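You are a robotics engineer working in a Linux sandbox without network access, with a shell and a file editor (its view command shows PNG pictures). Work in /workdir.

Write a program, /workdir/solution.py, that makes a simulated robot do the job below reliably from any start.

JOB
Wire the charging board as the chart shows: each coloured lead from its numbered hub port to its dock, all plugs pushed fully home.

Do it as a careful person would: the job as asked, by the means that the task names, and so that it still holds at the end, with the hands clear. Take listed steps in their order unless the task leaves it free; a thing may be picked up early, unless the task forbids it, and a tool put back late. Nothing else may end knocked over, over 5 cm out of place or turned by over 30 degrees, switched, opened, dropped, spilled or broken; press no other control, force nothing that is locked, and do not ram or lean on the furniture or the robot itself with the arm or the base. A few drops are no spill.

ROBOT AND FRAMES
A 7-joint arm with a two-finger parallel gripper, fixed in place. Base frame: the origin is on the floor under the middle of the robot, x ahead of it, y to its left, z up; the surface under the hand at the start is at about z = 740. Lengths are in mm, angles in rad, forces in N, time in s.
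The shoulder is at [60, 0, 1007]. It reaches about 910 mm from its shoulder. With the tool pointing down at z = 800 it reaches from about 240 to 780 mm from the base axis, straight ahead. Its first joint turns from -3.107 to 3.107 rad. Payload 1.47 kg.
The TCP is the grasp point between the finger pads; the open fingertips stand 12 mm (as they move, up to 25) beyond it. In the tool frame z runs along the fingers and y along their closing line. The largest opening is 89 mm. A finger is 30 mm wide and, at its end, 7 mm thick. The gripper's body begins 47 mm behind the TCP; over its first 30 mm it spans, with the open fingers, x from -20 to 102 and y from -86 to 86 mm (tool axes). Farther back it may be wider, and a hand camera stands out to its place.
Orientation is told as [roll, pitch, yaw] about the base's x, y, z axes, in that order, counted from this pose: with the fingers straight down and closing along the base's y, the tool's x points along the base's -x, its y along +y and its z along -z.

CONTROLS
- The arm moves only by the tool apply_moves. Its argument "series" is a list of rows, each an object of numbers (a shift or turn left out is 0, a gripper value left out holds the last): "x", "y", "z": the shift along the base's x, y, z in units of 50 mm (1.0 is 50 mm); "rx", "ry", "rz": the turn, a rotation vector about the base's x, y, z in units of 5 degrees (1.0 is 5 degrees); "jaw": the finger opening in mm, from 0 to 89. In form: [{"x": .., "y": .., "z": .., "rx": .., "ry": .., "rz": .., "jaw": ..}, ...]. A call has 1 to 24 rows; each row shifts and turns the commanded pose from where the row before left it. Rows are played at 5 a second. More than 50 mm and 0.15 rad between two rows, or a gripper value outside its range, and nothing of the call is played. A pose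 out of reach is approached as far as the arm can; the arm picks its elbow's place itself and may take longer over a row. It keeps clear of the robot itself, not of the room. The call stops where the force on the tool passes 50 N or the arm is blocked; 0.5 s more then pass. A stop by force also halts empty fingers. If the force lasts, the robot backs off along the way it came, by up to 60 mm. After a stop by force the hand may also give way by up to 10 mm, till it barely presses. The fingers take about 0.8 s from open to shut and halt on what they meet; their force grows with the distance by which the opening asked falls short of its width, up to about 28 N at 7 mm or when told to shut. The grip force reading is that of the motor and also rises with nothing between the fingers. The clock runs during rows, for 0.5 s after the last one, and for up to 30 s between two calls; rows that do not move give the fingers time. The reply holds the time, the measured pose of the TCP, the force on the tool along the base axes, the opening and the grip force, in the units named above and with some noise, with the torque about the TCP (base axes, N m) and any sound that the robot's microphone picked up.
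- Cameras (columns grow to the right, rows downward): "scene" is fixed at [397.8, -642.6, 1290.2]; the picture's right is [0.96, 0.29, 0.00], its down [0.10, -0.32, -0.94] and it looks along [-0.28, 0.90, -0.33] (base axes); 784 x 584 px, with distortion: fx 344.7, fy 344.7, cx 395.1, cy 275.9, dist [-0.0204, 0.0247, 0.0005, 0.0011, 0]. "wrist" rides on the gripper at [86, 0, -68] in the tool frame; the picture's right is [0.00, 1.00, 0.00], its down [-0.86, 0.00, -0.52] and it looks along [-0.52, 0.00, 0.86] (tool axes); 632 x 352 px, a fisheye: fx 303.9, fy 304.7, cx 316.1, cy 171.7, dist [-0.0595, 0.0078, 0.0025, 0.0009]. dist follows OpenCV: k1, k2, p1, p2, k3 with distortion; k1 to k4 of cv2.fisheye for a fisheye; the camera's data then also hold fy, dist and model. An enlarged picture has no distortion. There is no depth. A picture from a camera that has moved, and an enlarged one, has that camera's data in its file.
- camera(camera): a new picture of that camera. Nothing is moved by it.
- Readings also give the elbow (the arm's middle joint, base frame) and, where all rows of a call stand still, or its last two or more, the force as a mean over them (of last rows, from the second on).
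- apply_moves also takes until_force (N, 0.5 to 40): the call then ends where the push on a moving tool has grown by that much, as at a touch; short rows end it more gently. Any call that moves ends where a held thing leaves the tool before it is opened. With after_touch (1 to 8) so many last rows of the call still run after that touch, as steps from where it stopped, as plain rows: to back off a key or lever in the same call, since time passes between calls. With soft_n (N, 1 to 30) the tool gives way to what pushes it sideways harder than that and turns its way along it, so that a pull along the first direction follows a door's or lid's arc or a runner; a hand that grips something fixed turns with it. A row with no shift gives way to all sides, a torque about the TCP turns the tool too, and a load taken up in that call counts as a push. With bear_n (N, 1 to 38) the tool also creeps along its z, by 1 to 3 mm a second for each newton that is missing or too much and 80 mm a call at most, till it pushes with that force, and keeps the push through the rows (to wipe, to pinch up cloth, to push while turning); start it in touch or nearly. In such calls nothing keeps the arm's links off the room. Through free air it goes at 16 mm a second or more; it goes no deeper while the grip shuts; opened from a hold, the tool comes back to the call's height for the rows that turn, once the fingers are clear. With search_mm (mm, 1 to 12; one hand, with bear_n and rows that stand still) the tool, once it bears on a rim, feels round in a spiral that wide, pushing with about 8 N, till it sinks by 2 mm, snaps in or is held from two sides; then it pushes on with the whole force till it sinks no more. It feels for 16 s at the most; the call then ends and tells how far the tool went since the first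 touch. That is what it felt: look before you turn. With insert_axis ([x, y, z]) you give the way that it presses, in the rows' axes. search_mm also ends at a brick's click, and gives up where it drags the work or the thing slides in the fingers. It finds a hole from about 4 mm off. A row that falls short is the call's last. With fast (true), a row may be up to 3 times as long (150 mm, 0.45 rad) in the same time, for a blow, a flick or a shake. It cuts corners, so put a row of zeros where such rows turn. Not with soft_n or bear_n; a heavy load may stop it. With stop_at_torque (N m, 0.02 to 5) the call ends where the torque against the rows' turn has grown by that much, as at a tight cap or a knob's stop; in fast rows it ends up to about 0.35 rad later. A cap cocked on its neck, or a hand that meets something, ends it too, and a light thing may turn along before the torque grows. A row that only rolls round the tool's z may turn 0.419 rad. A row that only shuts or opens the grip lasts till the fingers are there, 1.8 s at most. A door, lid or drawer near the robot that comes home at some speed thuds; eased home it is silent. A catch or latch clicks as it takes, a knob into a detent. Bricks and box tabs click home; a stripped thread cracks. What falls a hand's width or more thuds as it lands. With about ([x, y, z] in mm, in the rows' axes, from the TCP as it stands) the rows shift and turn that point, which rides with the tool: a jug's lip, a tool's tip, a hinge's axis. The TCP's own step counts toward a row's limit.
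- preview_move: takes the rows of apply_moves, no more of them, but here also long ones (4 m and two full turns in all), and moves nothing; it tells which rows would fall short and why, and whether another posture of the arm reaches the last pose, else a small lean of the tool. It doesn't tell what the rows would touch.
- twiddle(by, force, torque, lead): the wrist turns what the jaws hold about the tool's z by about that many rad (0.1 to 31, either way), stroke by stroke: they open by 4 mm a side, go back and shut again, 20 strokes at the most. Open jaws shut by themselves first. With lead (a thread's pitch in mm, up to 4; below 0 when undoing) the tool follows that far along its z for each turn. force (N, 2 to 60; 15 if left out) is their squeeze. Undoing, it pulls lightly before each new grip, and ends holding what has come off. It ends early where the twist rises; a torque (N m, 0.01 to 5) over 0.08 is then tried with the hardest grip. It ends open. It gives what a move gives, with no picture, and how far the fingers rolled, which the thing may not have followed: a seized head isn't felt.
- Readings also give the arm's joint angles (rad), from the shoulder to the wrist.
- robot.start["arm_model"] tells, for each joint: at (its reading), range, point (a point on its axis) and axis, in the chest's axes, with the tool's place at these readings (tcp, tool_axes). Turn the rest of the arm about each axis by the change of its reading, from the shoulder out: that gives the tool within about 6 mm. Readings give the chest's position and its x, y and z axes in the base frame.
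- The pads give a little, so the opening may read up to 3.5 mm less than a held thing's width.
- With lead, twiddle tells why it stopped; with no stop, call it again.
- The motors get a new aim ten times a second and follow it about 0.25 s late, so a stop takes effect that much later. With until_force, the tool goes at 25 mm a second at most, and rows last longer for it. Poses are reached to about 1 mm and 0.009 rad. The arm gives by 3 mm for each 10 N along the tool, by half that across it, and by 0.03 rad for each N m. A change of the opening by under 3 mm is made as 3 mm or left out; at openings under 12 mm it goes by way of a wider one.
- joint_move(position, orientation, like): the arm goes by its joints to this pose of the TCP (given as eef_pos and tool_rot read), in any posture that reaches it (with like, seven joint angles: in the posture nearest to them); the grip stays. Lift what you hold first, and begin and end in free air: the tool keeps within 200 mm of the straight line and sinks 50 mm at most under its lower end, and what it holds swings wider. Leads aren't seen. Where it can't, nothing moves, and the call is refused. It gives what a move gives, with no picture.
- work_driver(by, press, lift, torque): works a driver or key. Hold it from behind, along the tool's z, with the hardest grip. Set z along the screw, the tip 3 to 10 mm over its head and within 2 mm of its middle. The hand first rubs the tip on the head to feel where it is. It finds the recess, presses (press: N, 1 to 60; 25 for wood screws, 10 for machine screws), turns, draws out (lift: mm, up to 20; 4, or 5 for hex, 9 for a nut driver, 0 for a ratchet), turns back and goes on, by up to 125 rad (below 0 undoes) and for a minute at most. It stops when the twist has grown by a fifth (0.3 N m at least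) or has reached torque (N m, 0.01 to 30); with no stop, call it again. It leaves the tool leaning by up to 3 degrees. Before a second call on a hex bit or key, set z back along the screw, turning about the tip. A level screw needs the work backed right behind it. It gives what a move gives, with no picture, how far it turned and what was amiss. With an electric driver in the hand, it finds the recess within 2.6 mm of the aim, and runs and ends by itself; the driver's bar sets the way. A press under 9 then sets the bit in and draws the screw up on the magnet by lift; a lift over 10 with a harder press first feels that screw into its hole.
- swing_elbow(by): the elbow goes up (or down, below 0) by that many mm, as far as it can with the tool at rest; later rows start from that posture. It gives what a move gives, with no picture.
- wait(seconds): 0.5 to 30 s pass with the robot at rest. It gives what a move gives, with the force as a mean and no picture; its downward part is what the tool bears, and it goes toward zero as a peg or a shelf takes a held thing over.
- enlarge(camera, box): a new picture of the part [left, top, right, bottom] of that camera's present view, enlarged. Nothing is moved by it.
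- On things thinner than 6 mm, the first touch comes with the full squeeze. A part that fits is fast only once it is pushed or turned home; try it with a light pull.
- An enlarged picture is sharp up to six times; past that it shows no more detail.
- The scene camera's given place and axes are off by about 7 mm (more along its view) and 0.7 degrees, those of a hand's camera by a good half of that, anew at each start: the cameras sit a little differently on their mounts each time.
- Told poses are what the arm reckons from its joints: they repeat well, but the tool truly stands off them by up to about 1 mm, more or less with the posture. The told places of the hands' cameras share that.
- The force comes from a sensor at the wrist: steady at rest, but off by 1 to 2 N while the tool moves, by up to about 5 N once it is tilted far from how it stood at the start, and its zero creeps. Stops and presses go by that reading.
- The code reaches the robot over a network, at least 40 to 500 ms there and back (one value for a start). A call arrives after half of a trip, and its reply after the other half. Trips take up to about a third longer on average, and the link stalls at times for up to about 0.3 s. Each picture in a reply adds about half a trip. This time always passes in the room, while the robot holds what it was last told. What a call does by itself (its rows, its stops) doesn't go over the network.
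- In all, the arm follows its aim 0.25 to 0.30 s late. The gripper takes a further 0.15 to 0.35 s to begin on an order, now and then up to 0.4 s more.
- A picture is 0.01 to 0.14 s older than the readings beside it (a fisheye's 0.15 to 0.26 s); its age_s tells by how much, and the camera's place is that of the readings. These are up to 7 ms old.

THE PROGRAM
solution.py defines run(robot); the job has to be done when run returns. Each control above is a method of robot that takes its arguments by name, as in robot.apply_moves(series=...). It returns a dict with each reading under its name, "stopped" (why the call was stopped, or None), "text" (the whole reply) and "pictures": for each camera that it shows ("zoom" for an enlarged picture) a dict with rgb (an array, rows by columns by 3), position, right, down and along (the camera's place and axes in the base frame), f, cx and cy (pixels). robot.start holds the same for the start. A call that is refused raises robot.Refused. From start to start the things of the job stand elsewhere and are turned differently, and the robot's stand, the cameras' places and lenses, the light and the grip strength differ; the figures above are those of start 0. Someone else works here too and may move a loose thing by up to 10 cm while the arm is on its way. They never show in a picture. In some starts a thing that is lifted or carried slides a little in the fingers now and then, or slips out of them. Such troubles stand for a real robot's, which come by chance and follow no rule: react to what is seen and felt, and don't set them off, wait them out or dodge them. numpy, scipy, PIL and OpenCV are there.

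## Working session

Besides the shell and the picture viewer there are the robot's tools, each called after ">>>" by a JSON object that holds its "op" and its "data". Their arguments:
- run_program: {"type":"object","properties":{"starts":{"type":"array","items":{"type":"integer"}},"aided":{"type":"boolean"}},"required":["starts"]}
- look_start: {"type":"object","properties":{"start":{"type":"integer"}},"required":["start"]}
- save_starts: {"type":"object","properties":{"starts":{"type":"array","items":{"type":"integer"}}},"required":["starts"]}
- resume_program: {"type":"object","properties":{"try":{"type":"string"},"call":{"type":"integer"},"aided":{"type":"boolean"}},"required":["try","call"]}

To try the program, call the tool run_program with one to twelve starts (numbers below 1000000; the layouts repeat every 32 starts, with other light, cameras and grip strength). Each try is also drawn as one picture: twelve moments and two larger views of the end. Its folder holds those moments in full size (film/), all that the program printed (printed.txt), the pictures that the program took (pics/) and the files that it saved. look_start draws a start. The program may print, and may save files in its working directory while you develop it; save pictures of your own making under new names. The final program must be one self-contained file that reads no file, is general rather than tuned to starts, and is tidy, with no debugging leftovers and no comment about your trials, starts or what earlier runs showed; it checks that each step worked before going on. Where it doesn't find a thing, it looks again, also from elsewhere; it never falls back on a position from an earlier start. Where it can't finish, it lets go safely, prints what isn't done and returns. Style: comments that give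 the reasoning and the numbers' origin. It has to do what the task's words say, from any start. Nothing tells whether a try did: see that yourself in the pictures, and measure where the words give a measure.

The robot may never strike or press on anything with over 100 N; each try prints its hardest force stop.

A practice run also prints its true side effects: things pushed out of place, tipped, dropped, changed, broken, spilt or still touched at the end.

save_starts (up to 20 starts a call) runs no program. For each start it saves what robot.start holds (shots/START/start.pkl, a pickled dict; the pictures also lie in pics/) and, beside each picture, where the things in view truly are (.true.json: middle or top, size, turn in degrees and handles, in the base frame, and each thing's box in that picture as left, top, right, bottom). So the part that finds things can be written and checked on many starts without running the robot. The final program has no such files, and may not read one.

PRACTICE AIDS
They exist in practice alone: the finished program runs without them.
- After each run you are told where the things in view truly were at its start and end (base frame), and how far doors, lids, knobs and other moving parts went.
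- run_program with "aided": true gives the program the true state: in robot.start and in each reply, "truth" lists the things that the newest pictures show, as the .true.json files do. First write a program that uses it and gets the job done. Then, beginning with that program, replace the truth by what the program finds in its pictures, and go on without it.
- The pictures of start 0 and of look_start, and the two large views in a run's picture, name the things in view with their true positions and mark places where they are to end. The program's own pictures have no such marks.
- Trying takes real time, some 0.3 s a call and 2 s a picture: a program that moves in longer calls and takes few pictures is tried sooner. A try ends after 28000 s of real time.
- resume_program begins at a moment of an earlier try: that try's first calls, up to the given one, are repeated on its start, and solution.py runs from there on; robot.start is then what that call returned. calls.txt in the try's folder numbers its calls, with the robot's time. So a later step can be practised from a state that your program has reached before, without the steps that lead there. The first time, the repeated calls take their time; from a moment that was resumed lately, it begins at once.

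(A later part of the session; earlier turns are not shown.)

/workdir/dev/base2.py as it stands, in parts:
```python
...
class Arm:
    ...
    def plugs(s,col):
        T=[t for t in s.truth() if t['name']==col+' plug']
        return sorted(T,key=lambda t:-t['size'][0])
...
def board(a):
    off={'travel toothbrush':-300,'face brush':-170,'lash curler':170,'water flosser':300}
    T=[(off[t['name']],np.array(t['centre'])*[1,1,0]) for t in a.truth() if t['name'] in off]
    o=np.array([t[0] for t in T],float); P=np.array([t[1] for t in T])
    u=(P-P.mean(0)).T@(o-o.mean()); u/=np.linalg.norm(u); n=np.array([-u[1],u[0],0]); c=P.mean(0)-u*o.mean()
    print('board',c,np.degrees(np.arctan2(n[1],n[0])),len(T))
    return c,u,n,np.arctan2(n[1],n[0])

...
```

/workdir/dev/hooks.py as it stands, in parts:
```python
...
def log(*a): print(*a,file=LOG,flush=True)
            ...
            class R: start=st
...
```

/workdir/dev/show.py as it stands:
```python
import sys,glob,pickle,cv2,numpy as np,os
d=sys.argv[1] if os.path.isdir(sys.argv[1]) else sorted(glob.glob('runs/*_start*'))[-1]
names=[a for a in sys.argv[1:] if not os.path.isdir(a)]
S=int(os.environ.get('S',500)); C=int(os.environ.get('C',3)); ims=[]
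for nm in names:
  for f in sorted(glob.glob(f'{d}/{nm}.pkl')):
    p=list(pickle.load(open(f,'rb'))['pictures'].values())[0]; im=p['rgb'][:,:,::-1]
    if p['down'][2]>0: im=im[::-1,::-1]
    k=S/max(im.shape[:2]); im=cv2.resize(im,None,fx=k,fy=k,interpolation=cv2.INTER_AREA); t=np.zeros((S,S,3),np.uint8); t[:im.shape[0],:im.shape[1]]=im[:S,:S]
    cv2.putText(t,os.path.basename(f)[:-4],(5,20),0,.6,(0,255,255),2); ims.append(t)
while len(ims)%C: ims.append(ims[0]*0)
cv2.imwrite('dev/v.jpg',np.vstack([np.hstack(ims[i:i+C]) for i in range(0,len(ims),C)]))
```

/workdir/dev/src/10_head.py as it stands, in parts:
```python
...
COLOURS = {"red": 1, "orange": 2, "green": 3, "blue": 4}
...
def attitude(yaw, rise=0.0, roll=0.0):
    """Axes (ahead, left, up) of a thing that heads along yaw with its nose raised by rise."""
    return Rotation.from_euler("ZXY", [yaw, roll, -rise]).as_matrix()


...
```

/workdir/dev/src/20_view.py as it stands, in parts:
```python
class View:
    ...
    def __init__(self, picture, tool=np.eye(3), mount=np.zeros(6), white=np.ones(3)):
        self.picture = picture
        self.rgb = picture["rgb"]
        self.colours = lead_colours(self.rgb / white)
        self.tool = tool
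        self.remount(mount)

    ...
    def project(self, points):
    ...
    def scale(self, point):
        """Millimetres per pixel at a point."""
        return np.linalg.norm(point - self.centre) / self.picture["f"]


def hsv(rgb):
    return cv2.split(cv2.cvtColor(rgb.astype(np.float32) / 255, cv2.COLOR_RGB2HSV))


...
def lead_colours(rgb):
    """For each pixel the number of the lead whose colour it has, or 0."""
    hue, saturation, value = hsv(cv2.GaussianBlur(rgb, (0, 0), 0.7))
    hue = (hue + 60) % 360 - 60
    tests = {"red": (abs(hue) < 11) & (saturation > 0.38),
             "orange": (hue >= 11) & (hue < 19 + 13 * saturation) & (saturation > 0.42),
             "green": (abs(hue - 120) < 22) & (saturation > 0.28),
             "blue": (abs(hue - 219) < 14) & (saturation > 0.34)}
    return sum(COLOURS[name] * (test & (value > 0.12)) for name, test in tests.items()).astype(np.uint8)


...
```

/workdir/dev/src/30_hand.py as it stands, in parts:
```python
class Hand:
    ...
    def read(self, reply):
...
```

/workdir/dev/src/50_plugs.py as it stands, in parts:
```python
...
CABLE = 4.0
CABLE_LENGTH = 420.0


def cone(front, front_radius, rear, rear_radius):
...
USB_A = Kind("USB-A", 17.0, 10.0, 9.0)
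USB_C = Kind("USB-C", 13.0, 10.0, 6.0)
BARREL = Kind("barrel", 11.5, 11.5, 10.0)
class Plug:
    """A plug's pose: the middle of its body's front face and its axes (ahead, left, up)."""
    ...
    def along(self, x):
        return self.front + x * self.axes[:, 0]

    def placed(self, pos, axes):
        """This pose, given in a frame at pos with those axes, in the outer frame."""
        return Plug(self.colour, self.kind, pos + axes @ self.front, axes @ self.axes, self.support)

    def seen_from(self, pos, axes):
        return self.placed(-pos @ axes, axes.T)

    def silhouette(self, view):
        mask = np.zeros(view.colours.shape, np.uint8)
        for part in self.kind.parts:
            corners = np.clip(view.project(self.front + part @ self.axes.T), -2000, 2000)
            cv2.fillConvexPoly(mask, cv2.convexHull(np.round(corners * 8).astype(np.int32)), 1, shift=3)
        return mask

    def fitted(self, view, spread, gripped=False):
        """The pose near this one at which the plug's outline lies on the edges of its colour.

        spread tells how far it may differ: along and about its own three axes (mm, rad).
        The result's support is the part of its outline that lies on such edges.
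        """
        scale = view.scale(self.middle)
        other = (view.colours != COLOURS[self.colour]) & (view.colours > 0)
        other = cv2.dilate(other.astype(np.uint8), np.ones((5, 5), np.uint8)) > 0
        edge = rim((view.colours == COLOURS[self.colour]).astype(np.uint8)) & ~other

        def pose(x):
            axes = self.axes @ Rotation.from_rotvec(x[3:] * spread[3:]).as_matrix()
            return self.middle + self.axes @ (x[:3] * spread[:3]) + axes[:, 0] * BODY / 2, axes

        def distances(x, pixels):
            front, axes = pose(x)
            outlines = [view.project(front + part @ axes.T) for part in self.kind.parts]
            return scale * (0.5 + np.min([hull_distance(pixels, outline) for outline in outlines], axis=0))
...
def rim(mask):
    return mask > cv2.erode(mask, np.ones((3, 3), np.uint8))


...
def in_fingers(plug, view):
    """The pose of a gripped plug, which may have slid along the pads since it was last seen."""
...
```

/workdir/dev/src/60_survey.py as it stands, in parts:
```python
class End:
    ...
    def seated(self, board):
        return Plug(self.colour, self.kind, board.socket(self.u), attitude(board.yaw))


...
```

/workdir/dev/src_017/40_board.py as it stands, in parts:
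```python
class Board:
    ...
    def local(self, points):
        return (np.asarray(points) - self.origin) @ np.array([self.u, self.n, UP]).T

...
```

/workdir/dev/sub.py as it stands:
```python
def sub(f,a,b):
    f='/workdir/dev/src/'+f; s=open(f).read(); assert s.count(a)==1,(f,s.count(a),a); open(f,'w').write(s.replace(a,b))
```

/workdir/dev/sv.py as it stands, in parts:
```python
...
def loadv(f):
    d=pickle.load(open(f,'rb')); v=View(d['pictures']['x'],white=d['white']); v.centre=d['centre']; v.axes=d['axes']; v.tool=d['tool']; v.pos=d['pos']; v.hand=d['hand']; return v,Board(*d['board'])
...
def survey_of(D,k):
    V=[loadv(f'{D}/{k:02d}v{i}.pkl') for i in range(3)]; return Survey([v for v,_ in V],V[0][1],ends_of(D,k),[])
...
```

```bash
cd /workdir; for s in 1 3 6 7 13 20; do echo start $s; grep -e '^connect' -e '  sight' -e landing -e TROUBLE runs/020_start$s/log.txt | grep -v 'no free' | cut -c1-110 | awk '/^connect/{printf "\n%s",$0; n=0} /landing/{printf " HOIST"} /sight/{if(n++==0){ $1="";printf " %s",$0}} /TROUBLE/{printf " T"}' | cut -c1-120; echo; done
```

```text
start 1

connect red plug for port 4 HOIST  1.00 [ 30.3 0.1 -26.8] [0. 0.1 0.8] 3.2 [ 0.2 -0. -0.2] 16.9 [ 0.5 0.4 0.3 2.1 -0.3 0
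connect red plug for lash curler  1.00 [ 26.9 0.1 -27.6] [-0.2 0.1 0.1] -0.4 [0.4 0. 0.2] 12.7 [ 2.7 -0.7 -2.1 2.1 -0.9 
connect orange plug for port 2 HOIST  1.00 [ 29.4 0.1 -27.3] [-0.2 0.1 -0.3] -0.8 [ 0.1 0. -0.2] 16.9 [-0.1 1.1 1.4 2. -
connect orange plug for toothbrush  1.00 [ 30.9 -0. -26.7] [-0.7 -0. -0.5] -2.3 [ 0.1 0. -0.4] 11.2 [ 1.2 0.8 0.4 1.4 -0
connect green plug for flosser HOIST T
connect green plug for flosser HOIST  0.94 [ 28.9 0.1 -28.3] [-1.4 0.1 -0.6] -0.8 [ 0.3 0. -0.1] 11.2 [ 0.9 0.5 -0.5 2. 
connect green plug for port 3  1.00 [ 30.1 0.3 -28.3] [0.3 0.3 0.2] 0.2 [-0.1 -0. 0.2] 17.2 [-1.2 -0.7 2.1 2.1 0.9 0.7 2
connect blue plug for port 1 HOIST  1.00 [ 30.2 -0.2 -26.3] [ 0.2 -0.2 1.6] 6.5 [ 0.3 -0. -0.6] 16.9 [ 0.7 0.5 0.3 2. -0
connect blue plug for face brush  1.00 [ 27. 0.4 -27.9] [ 0.1 0.4 -0.3] -0.6 [-0.1 -0. -0.4] 13.3 [ 1. 0.6 0.3 1.8 -0.4 

start 3

connect red plug for lash curler HOIST  1.00 [ 27.2 1.2 -27.6] [-0.3 1.2 -0.2] -1.0 [-0.8 -0. 0. ] 12.9 [ 0.7 0.4 0. 2.1
connect red plug for port 4  1.00 [ 30.5 1. -27.7] [0.5 1. 0. ] -0.2 [-0.3 0. -0.2] 17.3 [-1.3 -0.7 2.1 2. 0.9 0.8 2.7]
connect orange plug for toothbrush HOIST  1.00 [ 30.9 0.9 -27. ] [ 0.2 0.9 -0.1] -2.0 [-0.2 0. 0.1] 11.6 [ 1.2 0.9 0.3 1
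connect orange plug for port 2  1.00 [ 30.5 1.3 -27.4] [ 0.3 1.3 -0. ] -0.2 [-0.3 0. 0.1] 17.3 [ 1.3 0.5 -0.3 2. 0.2 0.6
connect blue plug for face brush HOIST  1.00 [ 26.3 1.5 -27.6] [-0.3 1.5 -0.2] -0.9 [-0.8 0. -0.2] 12.9 [ 0.7 0.7 0.7 1.
connect blue plug for port 1  1.00 [ 30.7 1.3 -28.5] [0.7 1.3 0.4] 0.4 [-0.4 0. -0.1] 17.3 [ 1.5 0.5 -0.4 2. 0.2 0.6 -2.
connect green plug for port 3 HOIST  1.00 [ 30.2 1.3 -28.1] [0.9 1.3 0. ] 0.2 [-0.1 0. 0. ] 16.7 [ 1.3 0.4 -0.3 2. 0.2 0
connect green plug for flosser  1.00 [ 31.6 1.2 -28.3] [ 0.2 1.2 -0.7] -1.7 [-0.5 -0. -0.2] 11.6 [ 0.3 0.4 0.1 2. -0. 0.

start 6

connect red plug for port 4 HOIST  1.00 [ 28.7 0.1 -31. ] [-0.9 0.1 -3.8] -7.1 [-0.2 -0. 0. ] 16.7 [ 0.4 0.4 0.1 2. -0.1
connect red plug for lash curler  1.00 [ 28.4 -0.3 -26.5] [ 0.7 -0.3 1. ] 3.1 [0.1 0. 0.2] 13.3 [ 0.6 0.5 -0.3 1.9 0.3 0
connect orange plug for port 2 HOIST  1.00 [ 30.5 -0.1 -27.1] [ 0.1 -0.1 -0.1] -0.2 [-0.1 -0. -0.1] 16.7 [ 2.9 -0.8 -2.1
connect orange plug for toothbrush  1.00 [ 30.6 -0.5 -26.9] [-0.8 -0.5 -0.5] -2.6 [ 0.1 -0. 0. ] 11.2 [ 1.4 0.6 -0.2 1.7
connect blue plug for face brush HOIST  1.00 [ 27.2 -0.4 -27.6] [ 0. -0.4 -0.4] -1.1 [0. 0. 0.1] 12.7 [ 1.1 0.5 -0.1 1.9
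connect blue plug for port 1  1.00 [ 30. -0.3 -27.4] [ 0.1 -0.3 0.4] 1.7 [ 0.1 -0. 0. ] 17.1 [ 0.7 0.4 0. 2. -0. 0.6 -3.

start 7

connect red plug for port 4 HOIST  0.98 [ 31.7 -0.5 -24.8] [ 1.3 -0.5 3.2] 7.8 [ 0. -0. -0.4] 16.7 [ 2.7 -0.9 -1.9 2.1 -
connect red plug for lash curler  1.00 [ 26.3 -0.5 -27.2] [-0.8 -0.5 -0.2] -0.8 [ 0.1 0. -0.2] 13.1 [ 0.4 0.4 0.2 2.1 -0
connect red plug for port 4  1.00 [ 31.1 -0.7 -26.5] [ 0.4 -0.7 -0.1] -0.1 [ 0.4 -0. -0.1] 17.3 [-1.5 -0.5 2.2 2.1 0.7 0
connect orange plug for port 2 HOIST  1.00 [ 29. -0.8 -27.4] [-0.5 -0.8 -0.4] -0.6 [0.3 0. 0. ] 16.7 [ 0.3 0.4 0.6 2.1 -
connect orange plug for toothbrush  1.00 [ 31.2 -1. -27.5] [-0.1 -1. -0.3] -1.8 [ 0.2 -0. 0. ] 11.6 [ 0.9 0.8 0.6 1.6 -0
connect blue plug for face brush HOIST  1.00 [ 26.9 -0.6 -27.9] [-0.1 -0.6 -0.3] -0.2 [-0. 0. -0.1] 12.7 [ 1.1 0.5 0.1 1
connect blue plug for port 1  1.00 [ 30.4 -0.5 -27.7] [ 0.2 -0.5 -0.1] -0.2 [-0. 0. 0.] 17.3 [ 1.4 0.4 -0.4 2.1 0.2 0.5 
connect green plug for flosser HOIST  1.00 [ 31. -0.5 -27.5] [ 0. -0.5 0.5] -0.0 [0.1 0. 0.1] 11.6 [ 1.1 0.6 -0.8 2. 0.8
connect green plug for port 3
connect green plug for port 3 T
connect green plug for port 3  1.00 [ 30.9 -0.6 -27.8] [ 1. -0.6 0.7] 0.9 [ 0.1 -0. -0.1] 17.3 [-1.3 -0.6 2.1 2.1 0.9 0.

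start 13

connect red plug for port 4 HOIST  1.00 [ 30.2 0.8 -26.6] [0.1 0.8 1. ] 2.3 [-0. 0. 0.] 16.8 [ 0.6 0.3 0.1 2.2 -0.1 0.5 
connect red plug for lash curler  1.00 [ 27.2 0.6 -26.9] [0.1 0.6 1. ] 2.1 [0. 0. 0.4] 13.2 [ 0.5 0.4 -0. 2.1 0.1 0.5 2.
connect orange plug for port 2 HOIST  1.00 [ 30.1 0.9 -27.3] [0.3 0.9 0.4] -0.1 [-0.3 -0. 0. ] 16.8 [ 0.7 0.3 0.1 2.2 -0
connect orange plug for toothbrush  1.00 [ 31.2 0.9 -26.7] [-0.4 0.9 0.2] -1.2 [-0.1 -0. 0. ] 11.2 [ 1. 0.6 0.4 1.8 -0.5
connect green plug for flosser HOIST  0.96 [ 32.2 0.7 -26.1] [1.5 0.7 2. ] 2.9 None 11.5 [ 1. 0.7 -0.9 1.8 0.9 0.8 2.1]
connect green plug for port 3  1.00 [ 30.9 0.7 -27.8] [0.2 0.7 0.7] 1.9 [ 0. 0. -0.6] 17.2 [-1.5 -0.5 2.3 2.2 0.7 0.6 2.
connect blue plug for port 1 HOIST  1.00 [ 31.3 0.6 -27.9] [0.6 0.6 0.2] 0.5 [ 0. -0. 0.1] 16.8 [ 0.7 0.3 0.3 2.2 -0.2 0
connect blue plug for face brush  1.00 [ 27.7 0.7 -27.9] [ 0.3 0.7 -0. ] -0.6 [-0.2 -0. 0.2] 13.2 [ 1. 0.4 0.2 2. -0.2 0

start 20

connect orange plug for port 2 HOIST  1.00 [ 30.6 -0.1 -26.9] [ 0.5 -0.1 0.1] -0.4 [ 0.1 -0. 0.2] 16.8 [ 0.1 0.9 1.1 1.9
connect orange plug for toothbrush  1.00 [ 31.7 -0.3 -26.8] [ 0.5 -0.3 -0.8] -1.3 [ 0.1 -0. 0.4] 11.7 [ 1. 0.9 0.6 1.3 -
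connect blue plug for face brush HOIST  1.00 [ 26.4 0. -27.9] [ 0.3 0. -0. ] -0.6 [ 0.2 0. -0.1] 12.9 [ 1.3 0.6 0. 1.7 -
connect blue plug for port 1  1.00 [ 31.3 -0.1 -27. ] [ 1.3 -0.1 0.3] -0.1 [ 0.1 -0. 0. ] 17.2 [ 0.9 0.5 0.2 1.9 -0.2 0.
connect red plug for lash curler HOIST  1.00 [ 25.9 0.3 -27. ] [-0.4 0.3 0.1] -0.3 [0. 0. 0.1] 12.9 [ 1.1 0.5 -0.4 2. 0.
connect red plug for port 4  1.00 [ 30.1 -0.2 -27. ] [ 0.2 -0.2 0.4] -0.2 [ 0. -0. 0.5] 17.2 [-1.4 -0.6 2.2 2. 0.8 0.7 2
connect green plug for flosser HOIST  1.00 [ 31.7 0.1 -27.3] [0.9 0.1 0.6] 0.6 [-0.1 0. 0.2] 11.7 [ 0.3 0.5 0.1 1.9 -0. 
connect green plug for port 3
connect green plug for port 3
connect green plug for port 3
connect green plug for port 3 T HOIST  0.00 [ 31.3 -0. -26.3] [-0. -0. 0.] -0.0 None 0.0 [ 0.1 0.5 0.3 1.9 -0.2 0.6 2.9]
connect green plug for flosser  0.90 [ 31.1 0.1 -22.5] [0. 0.1 1.6] 2.6 [ 0. 0. -0.4] 11.7 [ 0.4 0.6 0.1 1.8 -0. 0.7 2.8
connect green plug for port 3  1.00 [ 31. -0.1 -27.7] [ 1. -0.1 0.3] 0.4 [-0.1 0. 0.5] 17.2 [-1.3 -0.7 2.1 2. 0.9 0.8 2.
```

```bash
cd /workdir; S=520 C=3 python3 dev/show.py runs/020_start7 '02s*'; cat dev/kin.py | head -50
```

```text
import numpy as np,pickle,json
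from scipy.spatial.transform import Rotation as Rot
from scipy.optimize import least_squares
exec(open('dev/base.py').read())
st=pickle.load(open('shots/0/start.pkl','rb')); M=st['arm_model']
at=np.array(M['at']); pts=np.array(M['point'])+[0,0,1007]; ax=np.array(M['axis']); ax/=np.linalg.norm(ax,axis=1)[:,None]
rng=np.array(M['range'])
def fk(q):
    R=np.eye(3); t=np.zeros(3); P=[]
    for i in range(7):
        P.append(R@pts[i]+t)
        Ri=Rot.from_rotvec(ax[i]*(q[i]-at[i])).as_matrix()
        t=t+R@(pts[i]-Ri@pts[i]); R=R@Ri
    return R@(np.array(M['tcp'])+[0,0,1007])+t, R@np.array(M['tool_axes']).T, np.array(P)
def ik(p,R,q0,lim=True,w3=1):
    def res(q):
        a,B,P=fk(q)
        return np.r_[(a-p),300*Rot.from_matrix(B@R.T).as_rotvec(),w3*q[2]*.3]
    lo=rng[:,0]+.03; hi=rng[:,1]-.03
    if not lim: lo[6]=-9; hi[6]=9
    r=least_squares(res,np.clip(q0,lo+1e-3,hi-1e-3),bounds=(lo,hi))
    return r.x,np.abs(r.fun[:6]).max()
def boards():
    off={'travel toothbrush':-300,'face brush':-170,'lash curler':170,'water flosser':300}; B={}
    for s in range(32):
        for cam in('scene','wrist'):
            for t in json.load(open(f'shots/{s}/pics/000_{cam}.true.json'))['things']:
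                if t['name'] in off:
                    y=np.radians(t['yaw']); u=np.array([np.cos(y),np.sin(y),0])
                    B[s]=(np.array(t['centre'])*[1,1,0]-u*off[t['name']],u,np.array([-u[1],u[0],0]),y+np.pi/2)
    return B
if __name__=='__main__':
    np.set_printoptions(precision=2,suppress=True,linewidth=200)
    for s,(c,u,n,yaw) in boards().items():
        out=[]
        for o,t in((-300,.2),(-170,.2),(-60,0),(60,0),(170,.2),(300,.2)):
            p=c+u*o-n*70+Z*798; az=np.arctan2(p[1],p[0]-60)
            q,e=ik(p,toolR(yaw,t),np.array([az,.3,0,2,0,1,az-np.pi-yaw]),False)
            out.append(q[6])
        q,e=ik(p,toolR(yaw,t),q,True)
        print(s,c[:2].round(),round(np.degrees(yaw)),np.array(out),'flosser on - branch',q,fk(q)[2][3].round(),round(e,1))
```

View /workdir/dev/v.jpg

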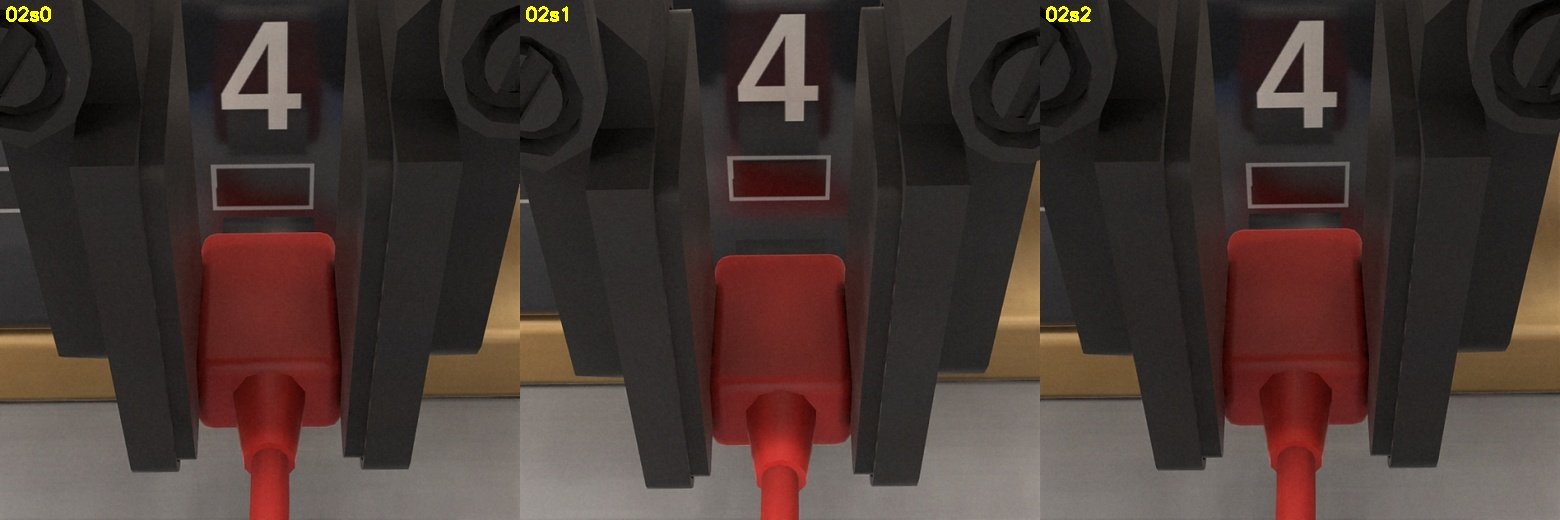

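```bash
cd /workdir; cat dev/t_hand2.py | head -40; ls runs | tail -20; nproc
```

```text
exec(open('dev/t_hand.py').read().split("if __name__")[0])
rng=np.random.default_rng(0)
for nm,c,kind,tip in [('05s0','blue',USB_C,[27.1,0,-26.6]),('09s0','red',USB_C,[27.1,0,-25.5]),('10s0','red',USB_C,[26.7,0,-26.4]),('12s0','green',BARREL,[31,0,-26.4]),('17s0','orange',BARREL,[31.6,0,-24.7]),('11s0','green',USB_A,[29.8,0,-26.9])]:
    v,d=loadv(f'runs/014_start0/{nm}.pkl'); out=[]
    for dx,dz,dp in [(0,0,0),(4,0,0),(-4,0,0),(0,0,.15),(0,0,-.15),(0,2,0),(0,-2,0),(8,0,0),(-8,0,0)]:
        A=attitude(0,-.1); mid=np.array(tip)-A[:,0]*(kind.tip+14)+[dx,0,dz]; A=attitude(0,-.1+dp)
        held=Plug(c,kind,mid+A[:,0]*14,A)
        p=held.placed(d['pos'],d['hand']).fitted(v,IN_HAND,gripped=True); h=p.seen_from(d['pos'],d['hand'])
        out.append(f'{p.support:.2f} {h.tip} {np.degrees(h.rise):.0f}')
    print(nm,' | '.join(out))
013_start13
013_start5
014_start0
014_start13
015_start13
016_start13
017_start1
017_start13
017_start20
017_start3
017_start6
017_start7
018_start13
019_start13
020_start1
020_start13
020_start20
020_start3
020_start6
020_start7
2
```

```bash
cd /workdir; cat > dev/t_inhand.py <<'EOF'
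import sys; sys.argv=sys.argv[:1]+['x']*0
exec(open('dev/sv.py').read().split("if __name__")[0])
def cases():
    out=[]
    for D in sorted(glob.glob('runs/017_*')+glob.glob('runs/02*')):
        if not os.path.exists(D+'/log.txt'): continue
        for blk in open(D+'/log.txt').read().split('--- ')[1:]:
            k=int(blk.split()[0]); m=re.search(r'(?:connect|draw out) (\w+) plug for (port|\w+ ?\w*)',blk)
            if not m: continue
            kind=USB_A if m.group(2)=='port' else BARREL if m.group(1) in('green','orange') else USB_C
            for i,s in enumerate(re.findall(r'sight (\S+) \[(.*?)\] \[(.*?)\] (\S+)',blk)):
                f=f'{D}/{k:02d}s{i}.pkl'
                if not os.path.exists(f) or float(s[0])<.5: continue
                tip=np.array(s[1].split(),float); d=np.array(s[2].split(),float)
                if i==0: tip0=tip-d
                out.append((f,m.group(1),kind,tip0,i,'landing' in blk))
    return out
def guess(c,kind,tip,v,dp=0,dx=0,dz=0):
    A=attitude(0,-.14); mid=tip-A[:,0]*(kind.tip+14)+[dx,0,dz]; A=attitude(0,-.14+dp)
    return Plug(c,kind,mid+A[:,0]*14,A).placed(v.pos,v.hand)
def draw(v,p,S=520):
    im=v.rgb[:,:,::-1].copy(); im=np.clip(im*1.5,0,255).astype(np.uint8)
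    im[rim((v.colours==COLOURS[p.colour]).astype(np.uint8))]=(255,255,0)
    im[rim(p.silhouette(v))]=(0,255,255)
    c=v.project(p.along(-16)).astype(int); h=int(20/v.scale(p.middle)); im=np.pad(im,((h,h),(h,h),(0,0)))
    return cv2.resize(im[c[1]:c[1]+2*h,c[0]:c[0]+2*h],(S,S),interpolation=cv2.INTER_AREA)
if __name__=='__main__':
    ims=[]
    for f,c,kind,tip,i,ho in cases():
        if any(x in f for x in('020_start7/02s','020_start6/01s0','020_start1/09s0','020_start1/08s0')):
            v,b=loadv(f); p=in_fingers(guess(c,kind,tip,v),v); h=p.seen_from(v.pos,v.hand)
            print(f,v.rgb.shape,p.support,h.middle,np.degrees(h.rise)+8); ims.append(draw(v,p))
    cv2.imwrite('dev/v.jpg',np.vstack([np.hstack(ims[:3]),np.hstack(ims[3:6])]))
EOF
python3 dev/t_inhand.py
```

```text
runs/020_start1/08s0.pkl (632, 632, 3) 1.0 [  7.3   0.3 -25.1] 0.09493731766459756
runs/020_start1/09s0.pkl (632, 632, 3) 1.0 [  7.2  -0.2 -25.8] 6.823290197947966
runs/020_start6/01s0.pkl (632, 632, 3) 1.0 [  6.3   0.1 -25.1] -6.597773791345979
runs/020_start7/02s0.pkl (632, 632, 3) 0.9802816901408451 [  8.6  -0.6 -24.7] 8.024052284311473
runs/020_start7/02s1.pkl (632, 632, 3) 1.0 [  7.7  -0.9 -24.9] 0.5655042503170433
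runs/020_start7/02s2.pkl (632, 632, 3) 0.9289617486338798 [  8.7  -0.9 -24.4] 9.567215994653367
```

View /workdir/dev/v.jpg

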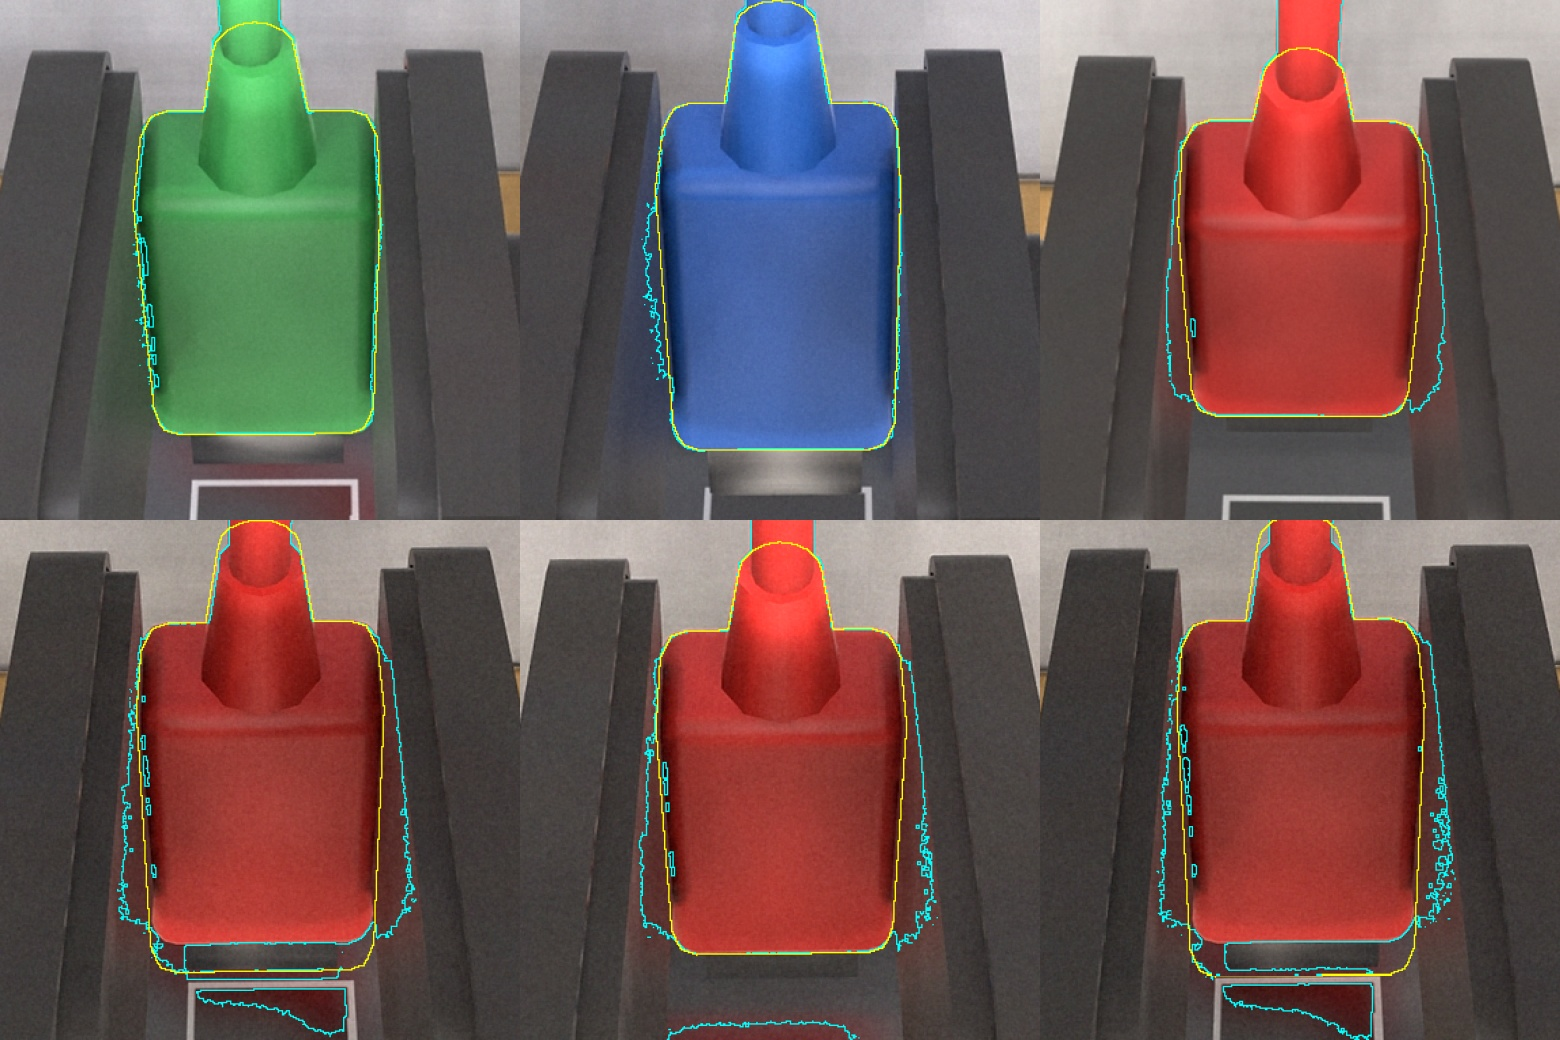

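```bash
cd /workdir; cp -r dev/src dev/src_020; python3 - <<'EOF'
exec(open('dev/sub.py').read())
sub('dev/src/20_view.py','''        self.colours = lead_colours(self.rgb / white)
''','''        balanced = cv2.GaussianBlur(self.rgb / white, (0, 0), 0.7)
        self.colours, self.chroma = lead_colours(balanced), np.ptp(balanced, axis=-1)
''')
sub('dev/src/20_view.py','hsv(cv2.GaussianBlur(rgb, (0, 0), 0.7))','hsv(rgb)')
sub('dev/src/50_plugs.py','''        edge = rim((view.colours == COLOURS[self.colour]).astype(np.uint8)) & ~other
''','''        own = view.colours == COLOURS[self.colour]
        chromas = view.chroma[own & (self.silhouette(view) > 0)]
        if len(chromas) < 20:
            return Plug(self.colour, self.kind, self.front, self.axes)
        edge = rim((own & (view.chroma > MIRRORED * np.median(chromas))).astype(np.uint8)) & ~other
''')
sub('dev/src/50_plugs.py','CABLE_LENGTH = 420.0\n','CABLE_LENGTH = 420.0\nMIRRORED = 0.45\n')
EOF
cat dev/sub.py; cat > dev/t_inhand2.py <<'EOF'
exec(open('dev/t_inhand.py').read().split("if __name__")[0])
C=cases(); V=[loadv(c[0])[0] for c in C]; R={}
for MIRRORED in (0,.35,.45,.55):
    r=[]
    for (f,c,kind,tip,i,ho),v in zip(C,V):
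        p=in_fingers(guess(c,kind,tip,v),v); h=p.seen_from(v.pos,v.hand)
        r.append([p.support,*h.middle,np.degrees(h.rise)+8])
    R[MIRRORED]=r=np.array(r)
    print(MIRRORED,len(r),'support',np.percentile(r[:,0],[0,5,50]).round(2).tolist(),*[(k.name,np.percentile(r[[c[2] is k for c in C],4],[5,25,50,75,95])) for k in (USB_A,USB_C,BARREL)])
for j,c in enumerate(C):
    if np.ptp([R[m][j,4] for m in R])>2.5 or R[.45][j,0]<.85: print(c[0],c[1],c[2].name,*[R[m][j] for m in R])
EOF
time python3 dev/t_inhand2.py
```

```text
def sub(f,a,b):
    f='/workdir/dev/src/'+f; s=open(f).read(); assert s.count(a)==1,(f,s.count(a),a); open(f,'w').write(s.replace(a,b))Traceback (most recent call last):
  File "<stdin>", line 2, in <module>
  File "<string>", line 2, in sub
FileNotFoundError: [Errno 2] No such file or directory: '/workdir/dev/src/dev/src/20_view.py'
Traceback (most recent call last):
  File "/workdir/dev/t_inhand2.py", line 1, in <module>
    exec(open('dev/t_inhand.py').read().split("if __name__")[0])
    ~~~~^^^^^^^^^^^^^^^^^^^^^^^^^^^^^^^^^^^^^^^^^^^^^^^^^^^^^^^^
  File "<string>", line 2
    exec(open('dev/sv.py').read().split("
                                        ^
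SyntaxError: unterminated string literal (detected at line 2)

real	0m0.030s
user	0m0.024s
sys	0m0.005s
```

```bash
cd /workdir; python3 - <<'EOF'
exec(open('dev/sub.py').read())
sub('20_view.py','''        self.colours = lead_colours(self.rgb / white)
''','''        balanced = cv2.GaussianBlur(self.rgb / white, (0, 0), 0.7)
        self.colours, self.chroma = lead_colours(balanced), np.ptp(balanced, axis=-1)
''')
sub('20_view.py','hsv(cv2.GaussianBlur(rgb, (0, 0), 0.7))','hsv(rgb)')
sub('50_plugs.py','''        edge = rim((view.colours == COLOURS[self.colour]).astype(np.uint8)) & ~other
''','''        own = view.colours == COLOURS[self.colour]
        chromas = view.chroma[own & (self.silhouette(view) > 0)]
        if len(chromas) < 20:
            return Plug(self.colour, self.kind, self.front, self.axes)
        edge = rim((own & (view.chroma > MIRRORED * np.median(chromas))).astype(np.uint8)) & ~other
''')
sub('50_plugs.py','CABLE_LENGTH = 420.0\n','CABLE_LENGTH = 420.0\nMIRRORED = 0.45\n')
EOF
sed -i '1s/.*/exec(open("dev\/t_inhand.py").read().split("\\nif __name__")[0])/' dev/t_inhand2.py; time python3 dev/t_inhand2.py
```

```text
0 105 support [0.92, 0.95, 1.0] ('USB-A', array([-0.5,  0.3,  1.6,  2. ,  7.3])) ('USB-C', array([-0.7, -0.5,  0.7,  1.3,  3. ])) ('barrel', array([-2.1, -1.1, -0.1,  1.9,  6.5]))
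0.35 105 support [0.92, 0.95, 1.0] ('USB-A', array([-0.5,  0.3,  1.6,  2. ,  7.4])) ('USB-C', array([-0.7, -0.5,  0.7,  1.3,  3. ])) ('barrel', array([-2.1, -1.3, -0.2,  1.9,  6.5]))
0.45 105 support [0.92, 0.95, 1.0] ('USB-A', array([-0.6,  0.2,  1.5,  1.9,  4.9])) ('USB-C', array([-0.7, -0.5,  0.7,  1.3,  3. ])) ('barrel', array([-2.2, -1.3, -0.3,  2.1,  6.3]))
0.55 105 support [0.9, 0.94, 1.0] ('USB-A', array([-0.7,  0.2,  1.6,  1.9,  4.8])) ('USB-C', array([-0.7, -0.5,  0.6,  1.3,  3. ])) ('barrel', array([-2. , -1.1, -0.3,  2.5,  6.3]))
runs/017_start1/12s0.pkl orange barrel [  1.    6.4   0.2 -21.2  -0.4] [  1.    6.4   0.2 -21.2  -0.4] [  1.    6.5   0.2 -21.2  -0.3] [  0.9   7.7   0.2 -22.9   3. ]
runs/017_start7/02s0.pkl red USB-A [  0.9   7.9  -0.7 -22.5  12.5] [  0.9   8.   -0.9 -22.6  12.6] [  1.    6.1  -0.8 -22.3   0.8] [  1.    7.2  -0.8 -23.4   1.9]
runs/020_start7/02s0.pkl red USB-A [  1.    8.6  -0.6 -24.7   8. ] [  0.9   8.6  -0.4 -24.7   8.3] [  1.    7.6  -0.5 -25.    0.2] [  1.    7.8  -0.5 -25.1   0.3]
runs/020_start7/02s2.pkl red USB-A [  0.9   8.7  -0.9 -24.4   9.6] [  0.9   8.9  -0.8 -24.6   9.4] [  1.    7.7  -0.9 -24.7   0.2] [  1.    7.8  -0.9 -24.9   0.2]
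real	0m20.576s
user	0m19.849s
sys	0m0.667s
```

```bash
cd /workdir; cat > dev/t_mirror.py <<'EOF'
exec(open("dev/sv.py").read().split("\nif __name__")[0])
for D,ks in (('1',(1,5,11)),('3',(1,7,15)),('6',(1,4,7)),('7',(1,9,15)),('13',(1,11)),('20',(1,9,30))):
  for k in ks:
    for MIRRORED in (0,.5):
        s=survey_of(f'runs/020_start{D}',k)
        print(D,k,MIRRORED,*[f'{e.colour[0]}{"AB"[e.kind is not USB_A]}{p.support:.2f}/{s.board.local(p.front)[1]:+.1f}' for e,p in s.seated.items()],'|',*[f'{e.colour[0]}{"AB"[e.kind is not USB_A]}{p.support:.2f}' for e,p in s.plugs.items()])
EOF
time python3 dev/t_mirror.py
```

```text
1 1 0 | rA0.99 rB0.98 oA0.98 oB0.97 gA0.96 gB0.96 bB0.96 bA0.96
1 1 0.5 | rA0.98 rB0.97 oB0.97 oA0.95 gB0.96 gA0.94 bB0.99 bA0.96
1 5 0 oA0.96/+1.1 rB0.87/+0.4 rA0.88/+1.8 | oB0.98 gA0.95 gB0.95 bA0.97 bB0.63
1 5 0.5 oA0.94/+0.1 rB0.81/+0.4 rA0.85/+0.7 | oB0.99 gB0.95 gA0.92 bA0.95 bB0.64
1 11 0 bB0.96/+0.1 bA0.96/+1.0 oB0.97/+0.0 oA0.95/+1.1 gB0.96/+0.7 gA0.97/+1.2 rB0.87/+0.7 rA0.82/+1.0 |
1 11 0.5 bB0.85/+0.1 bA0.92/+0.3 oB0.95/-0.0 oA0.96/+0.1 gB0.94/+0.7 gA0.95/+0.6 rB0.83/+0.7 rA0.86/+0.7 |
3 1 0 | rA0.98 rB0.98 oB0.98 oA0.96 gB0.96 gA0.90 bB0.96 bA0.95
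3 1 0.5 | rB0.96 rA0.95 oA0.97 oB0.94 gB0.92 gA0.86 bB0.96 bA0.95
3 7 0 oB0.98/+0.6 rB0.90/+0.5 rA0.85/+1.2 | oA0.97 gB0.96 gA0.93 bB0.78 bA0.77
3 7 0.5 oB0.94/+0.7 rB0.83/+0.5 rA0.85/+0.6 | oA0.96 gB0.95 gA0.89 bB0.78 bA0.77
3 15 0 bB0.98/+0.3 bA0.95/+1.5 oB0.97/+0.4 oA0.95/+1.6 gB0.89/-0.7 gA0.96/+1.3 rB0.88/+0.3 rA0.88/+1.3 |
3 15 0.5 bB0.83/-0.1 bA0.92/+0.5 oB0.96/+0.3 oA0.96/+0.5 gB0.89/-0.8 gA0.94/+0.7 rB0.86/+0.3 rA0.85/+0.2 |
6 1 0 | rA0.98 rB0.98 oB0.98 oA0.97 gB0.95 gA0.93 bB0.99 bA0.93
6 1 0.5 | rB0.98 rA0.96 oB0.97 oA0.93 gB0.91 gA0.89 bB0.99 bA0.97
6 4 0 oA0.92/+1.4 rB0.85/+0.6 rA0.83/+1.5 | oB0.98 bA0.80 bB0.70
6 4 0.5 oA0.96/+0.3 rB0.78/+0.2 rA0.86/+0.4 | oB0.98 bA0.77 bB0.68
6 7 0 bB0.97/-0.1 bA0.94/+1.3 oB0.97/-0.2 oA0.90/+1.4 rB0.89/+0.2 rA0.86/+1.2 |
6 7 0.5 bB0.76/-0.0 bA0.93/+0.2 oB0.97/-0.2 oA0.95/+0.3 rB0.83/+0.2 rA0.82/+0.1 |
7 1 0 | rB0.98 rA0.95 oA0.97 oB0.97 gB0.97 gA0.95 bB0.99 bA0.96
7 1 0.5 | rA0.97 rB0.97 oA0.98 oB0.93 gB0.97 gA0.92 bA0.97 bB0.96
7 9 0 bB0.97/+0.4 oB0.98/+0.3 oA0.92/+1.5 rB0.86/+0.2 rA0.80/+1.9 | gA0.96 gB0.79 bA0.97
7 9 0.5 bB0.80/+0.4 oB0.97/+0.2 oA0.97/+0.5 rB0.82/-0.3 rA0.83/+0.4 | gA0.92 gB0.80 bA0.98
7 15 0 bB0.99/+0.3 bA0.91/+1.6 oB0.98/+0.0 oA0.93/+1.3 gB0.96/-0.3 gA0.95/+1.7 rB0.88/+0.2 rA0.79/+2.0 |
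7 15 0.5 bB0.79/+0.1 bA0.91/+0.4 oB0.96/+0.0 oA0.94/+0.2 gB0.94/-0.3 gA0.94/+0.6 rB0.83/+0.2 rA0.82/+0.3 |
13 1 0 | rB0.98 rA0.97 oA0.98 oB0.96 gB0.99 gA0.98 bB0.99 bA0.99
13 1 0.5 | rB0.98 rA0.95 oA0.98 oB0.93 gA0.95 gB0.95 bB0.97 bA0.96
13 11 0 bB0.98/+1.7 bA0.95/+2.9 oB0.98/+1.6 oA0.93/+2.8 gB0.97/+1.3 gA0.96/+2.6 rB0.87/+1.6 rA0.80/+2.0 |
13 11 0.5 bB0.83/+1.1 bA0.94/+1.8 oB0.98/+1.6 oA0.96/+1.6 gB0.93/+1.2 gA0.93/+1.6 rB0.84/+1.5 rA0.82/+1.4 |
20 1 0 | rB0.97 rA0.96 oA0.98 oB0.96 gB0.96 gA0.94 bB0.97 bA0.76
20 1 0.5 | rB0.97 rA0.96 oB0.96 oA0.94 gB0.95 gA0.91 bB0.94 bA0.93
20 9 0 bB0.97/+1.3 bA0.96/+1.9 oB0.97/+1.5 oA0.95/+1.7 gB0.94/+0.3 rB0.87/+1.2 rA0.86/+2.3 | gA0.95
20 9 0.5 bB0.94/+0.7 bA0.89/+1.4 oB0.95/+1.7 oA0.96/+0.7 gB0.92/+0.2 rB0.85/+0.8 rA0.86/+1.1 | gA0.95
20 30 0 bB0.98/+1.4 bA0.97/+2.2 oB0.97/+1.6 oA0.93/+2.5 gB0.95/-0.1 gA0.98/+2.0 rB0.90/+0.9 rA0.82/+1.4 |
20 30 0.5 bB0.92/+0.8 bA0.92/+1.6 oB0.97/+1.7 oA0.96/+1.1 gB0.94/-0.2 gA0.94/+1.4 rB0.85/+0.4 rA0.84/+0.7 |
real	1m25.440s
user	1m24.864s
sys	0m0.923s
```

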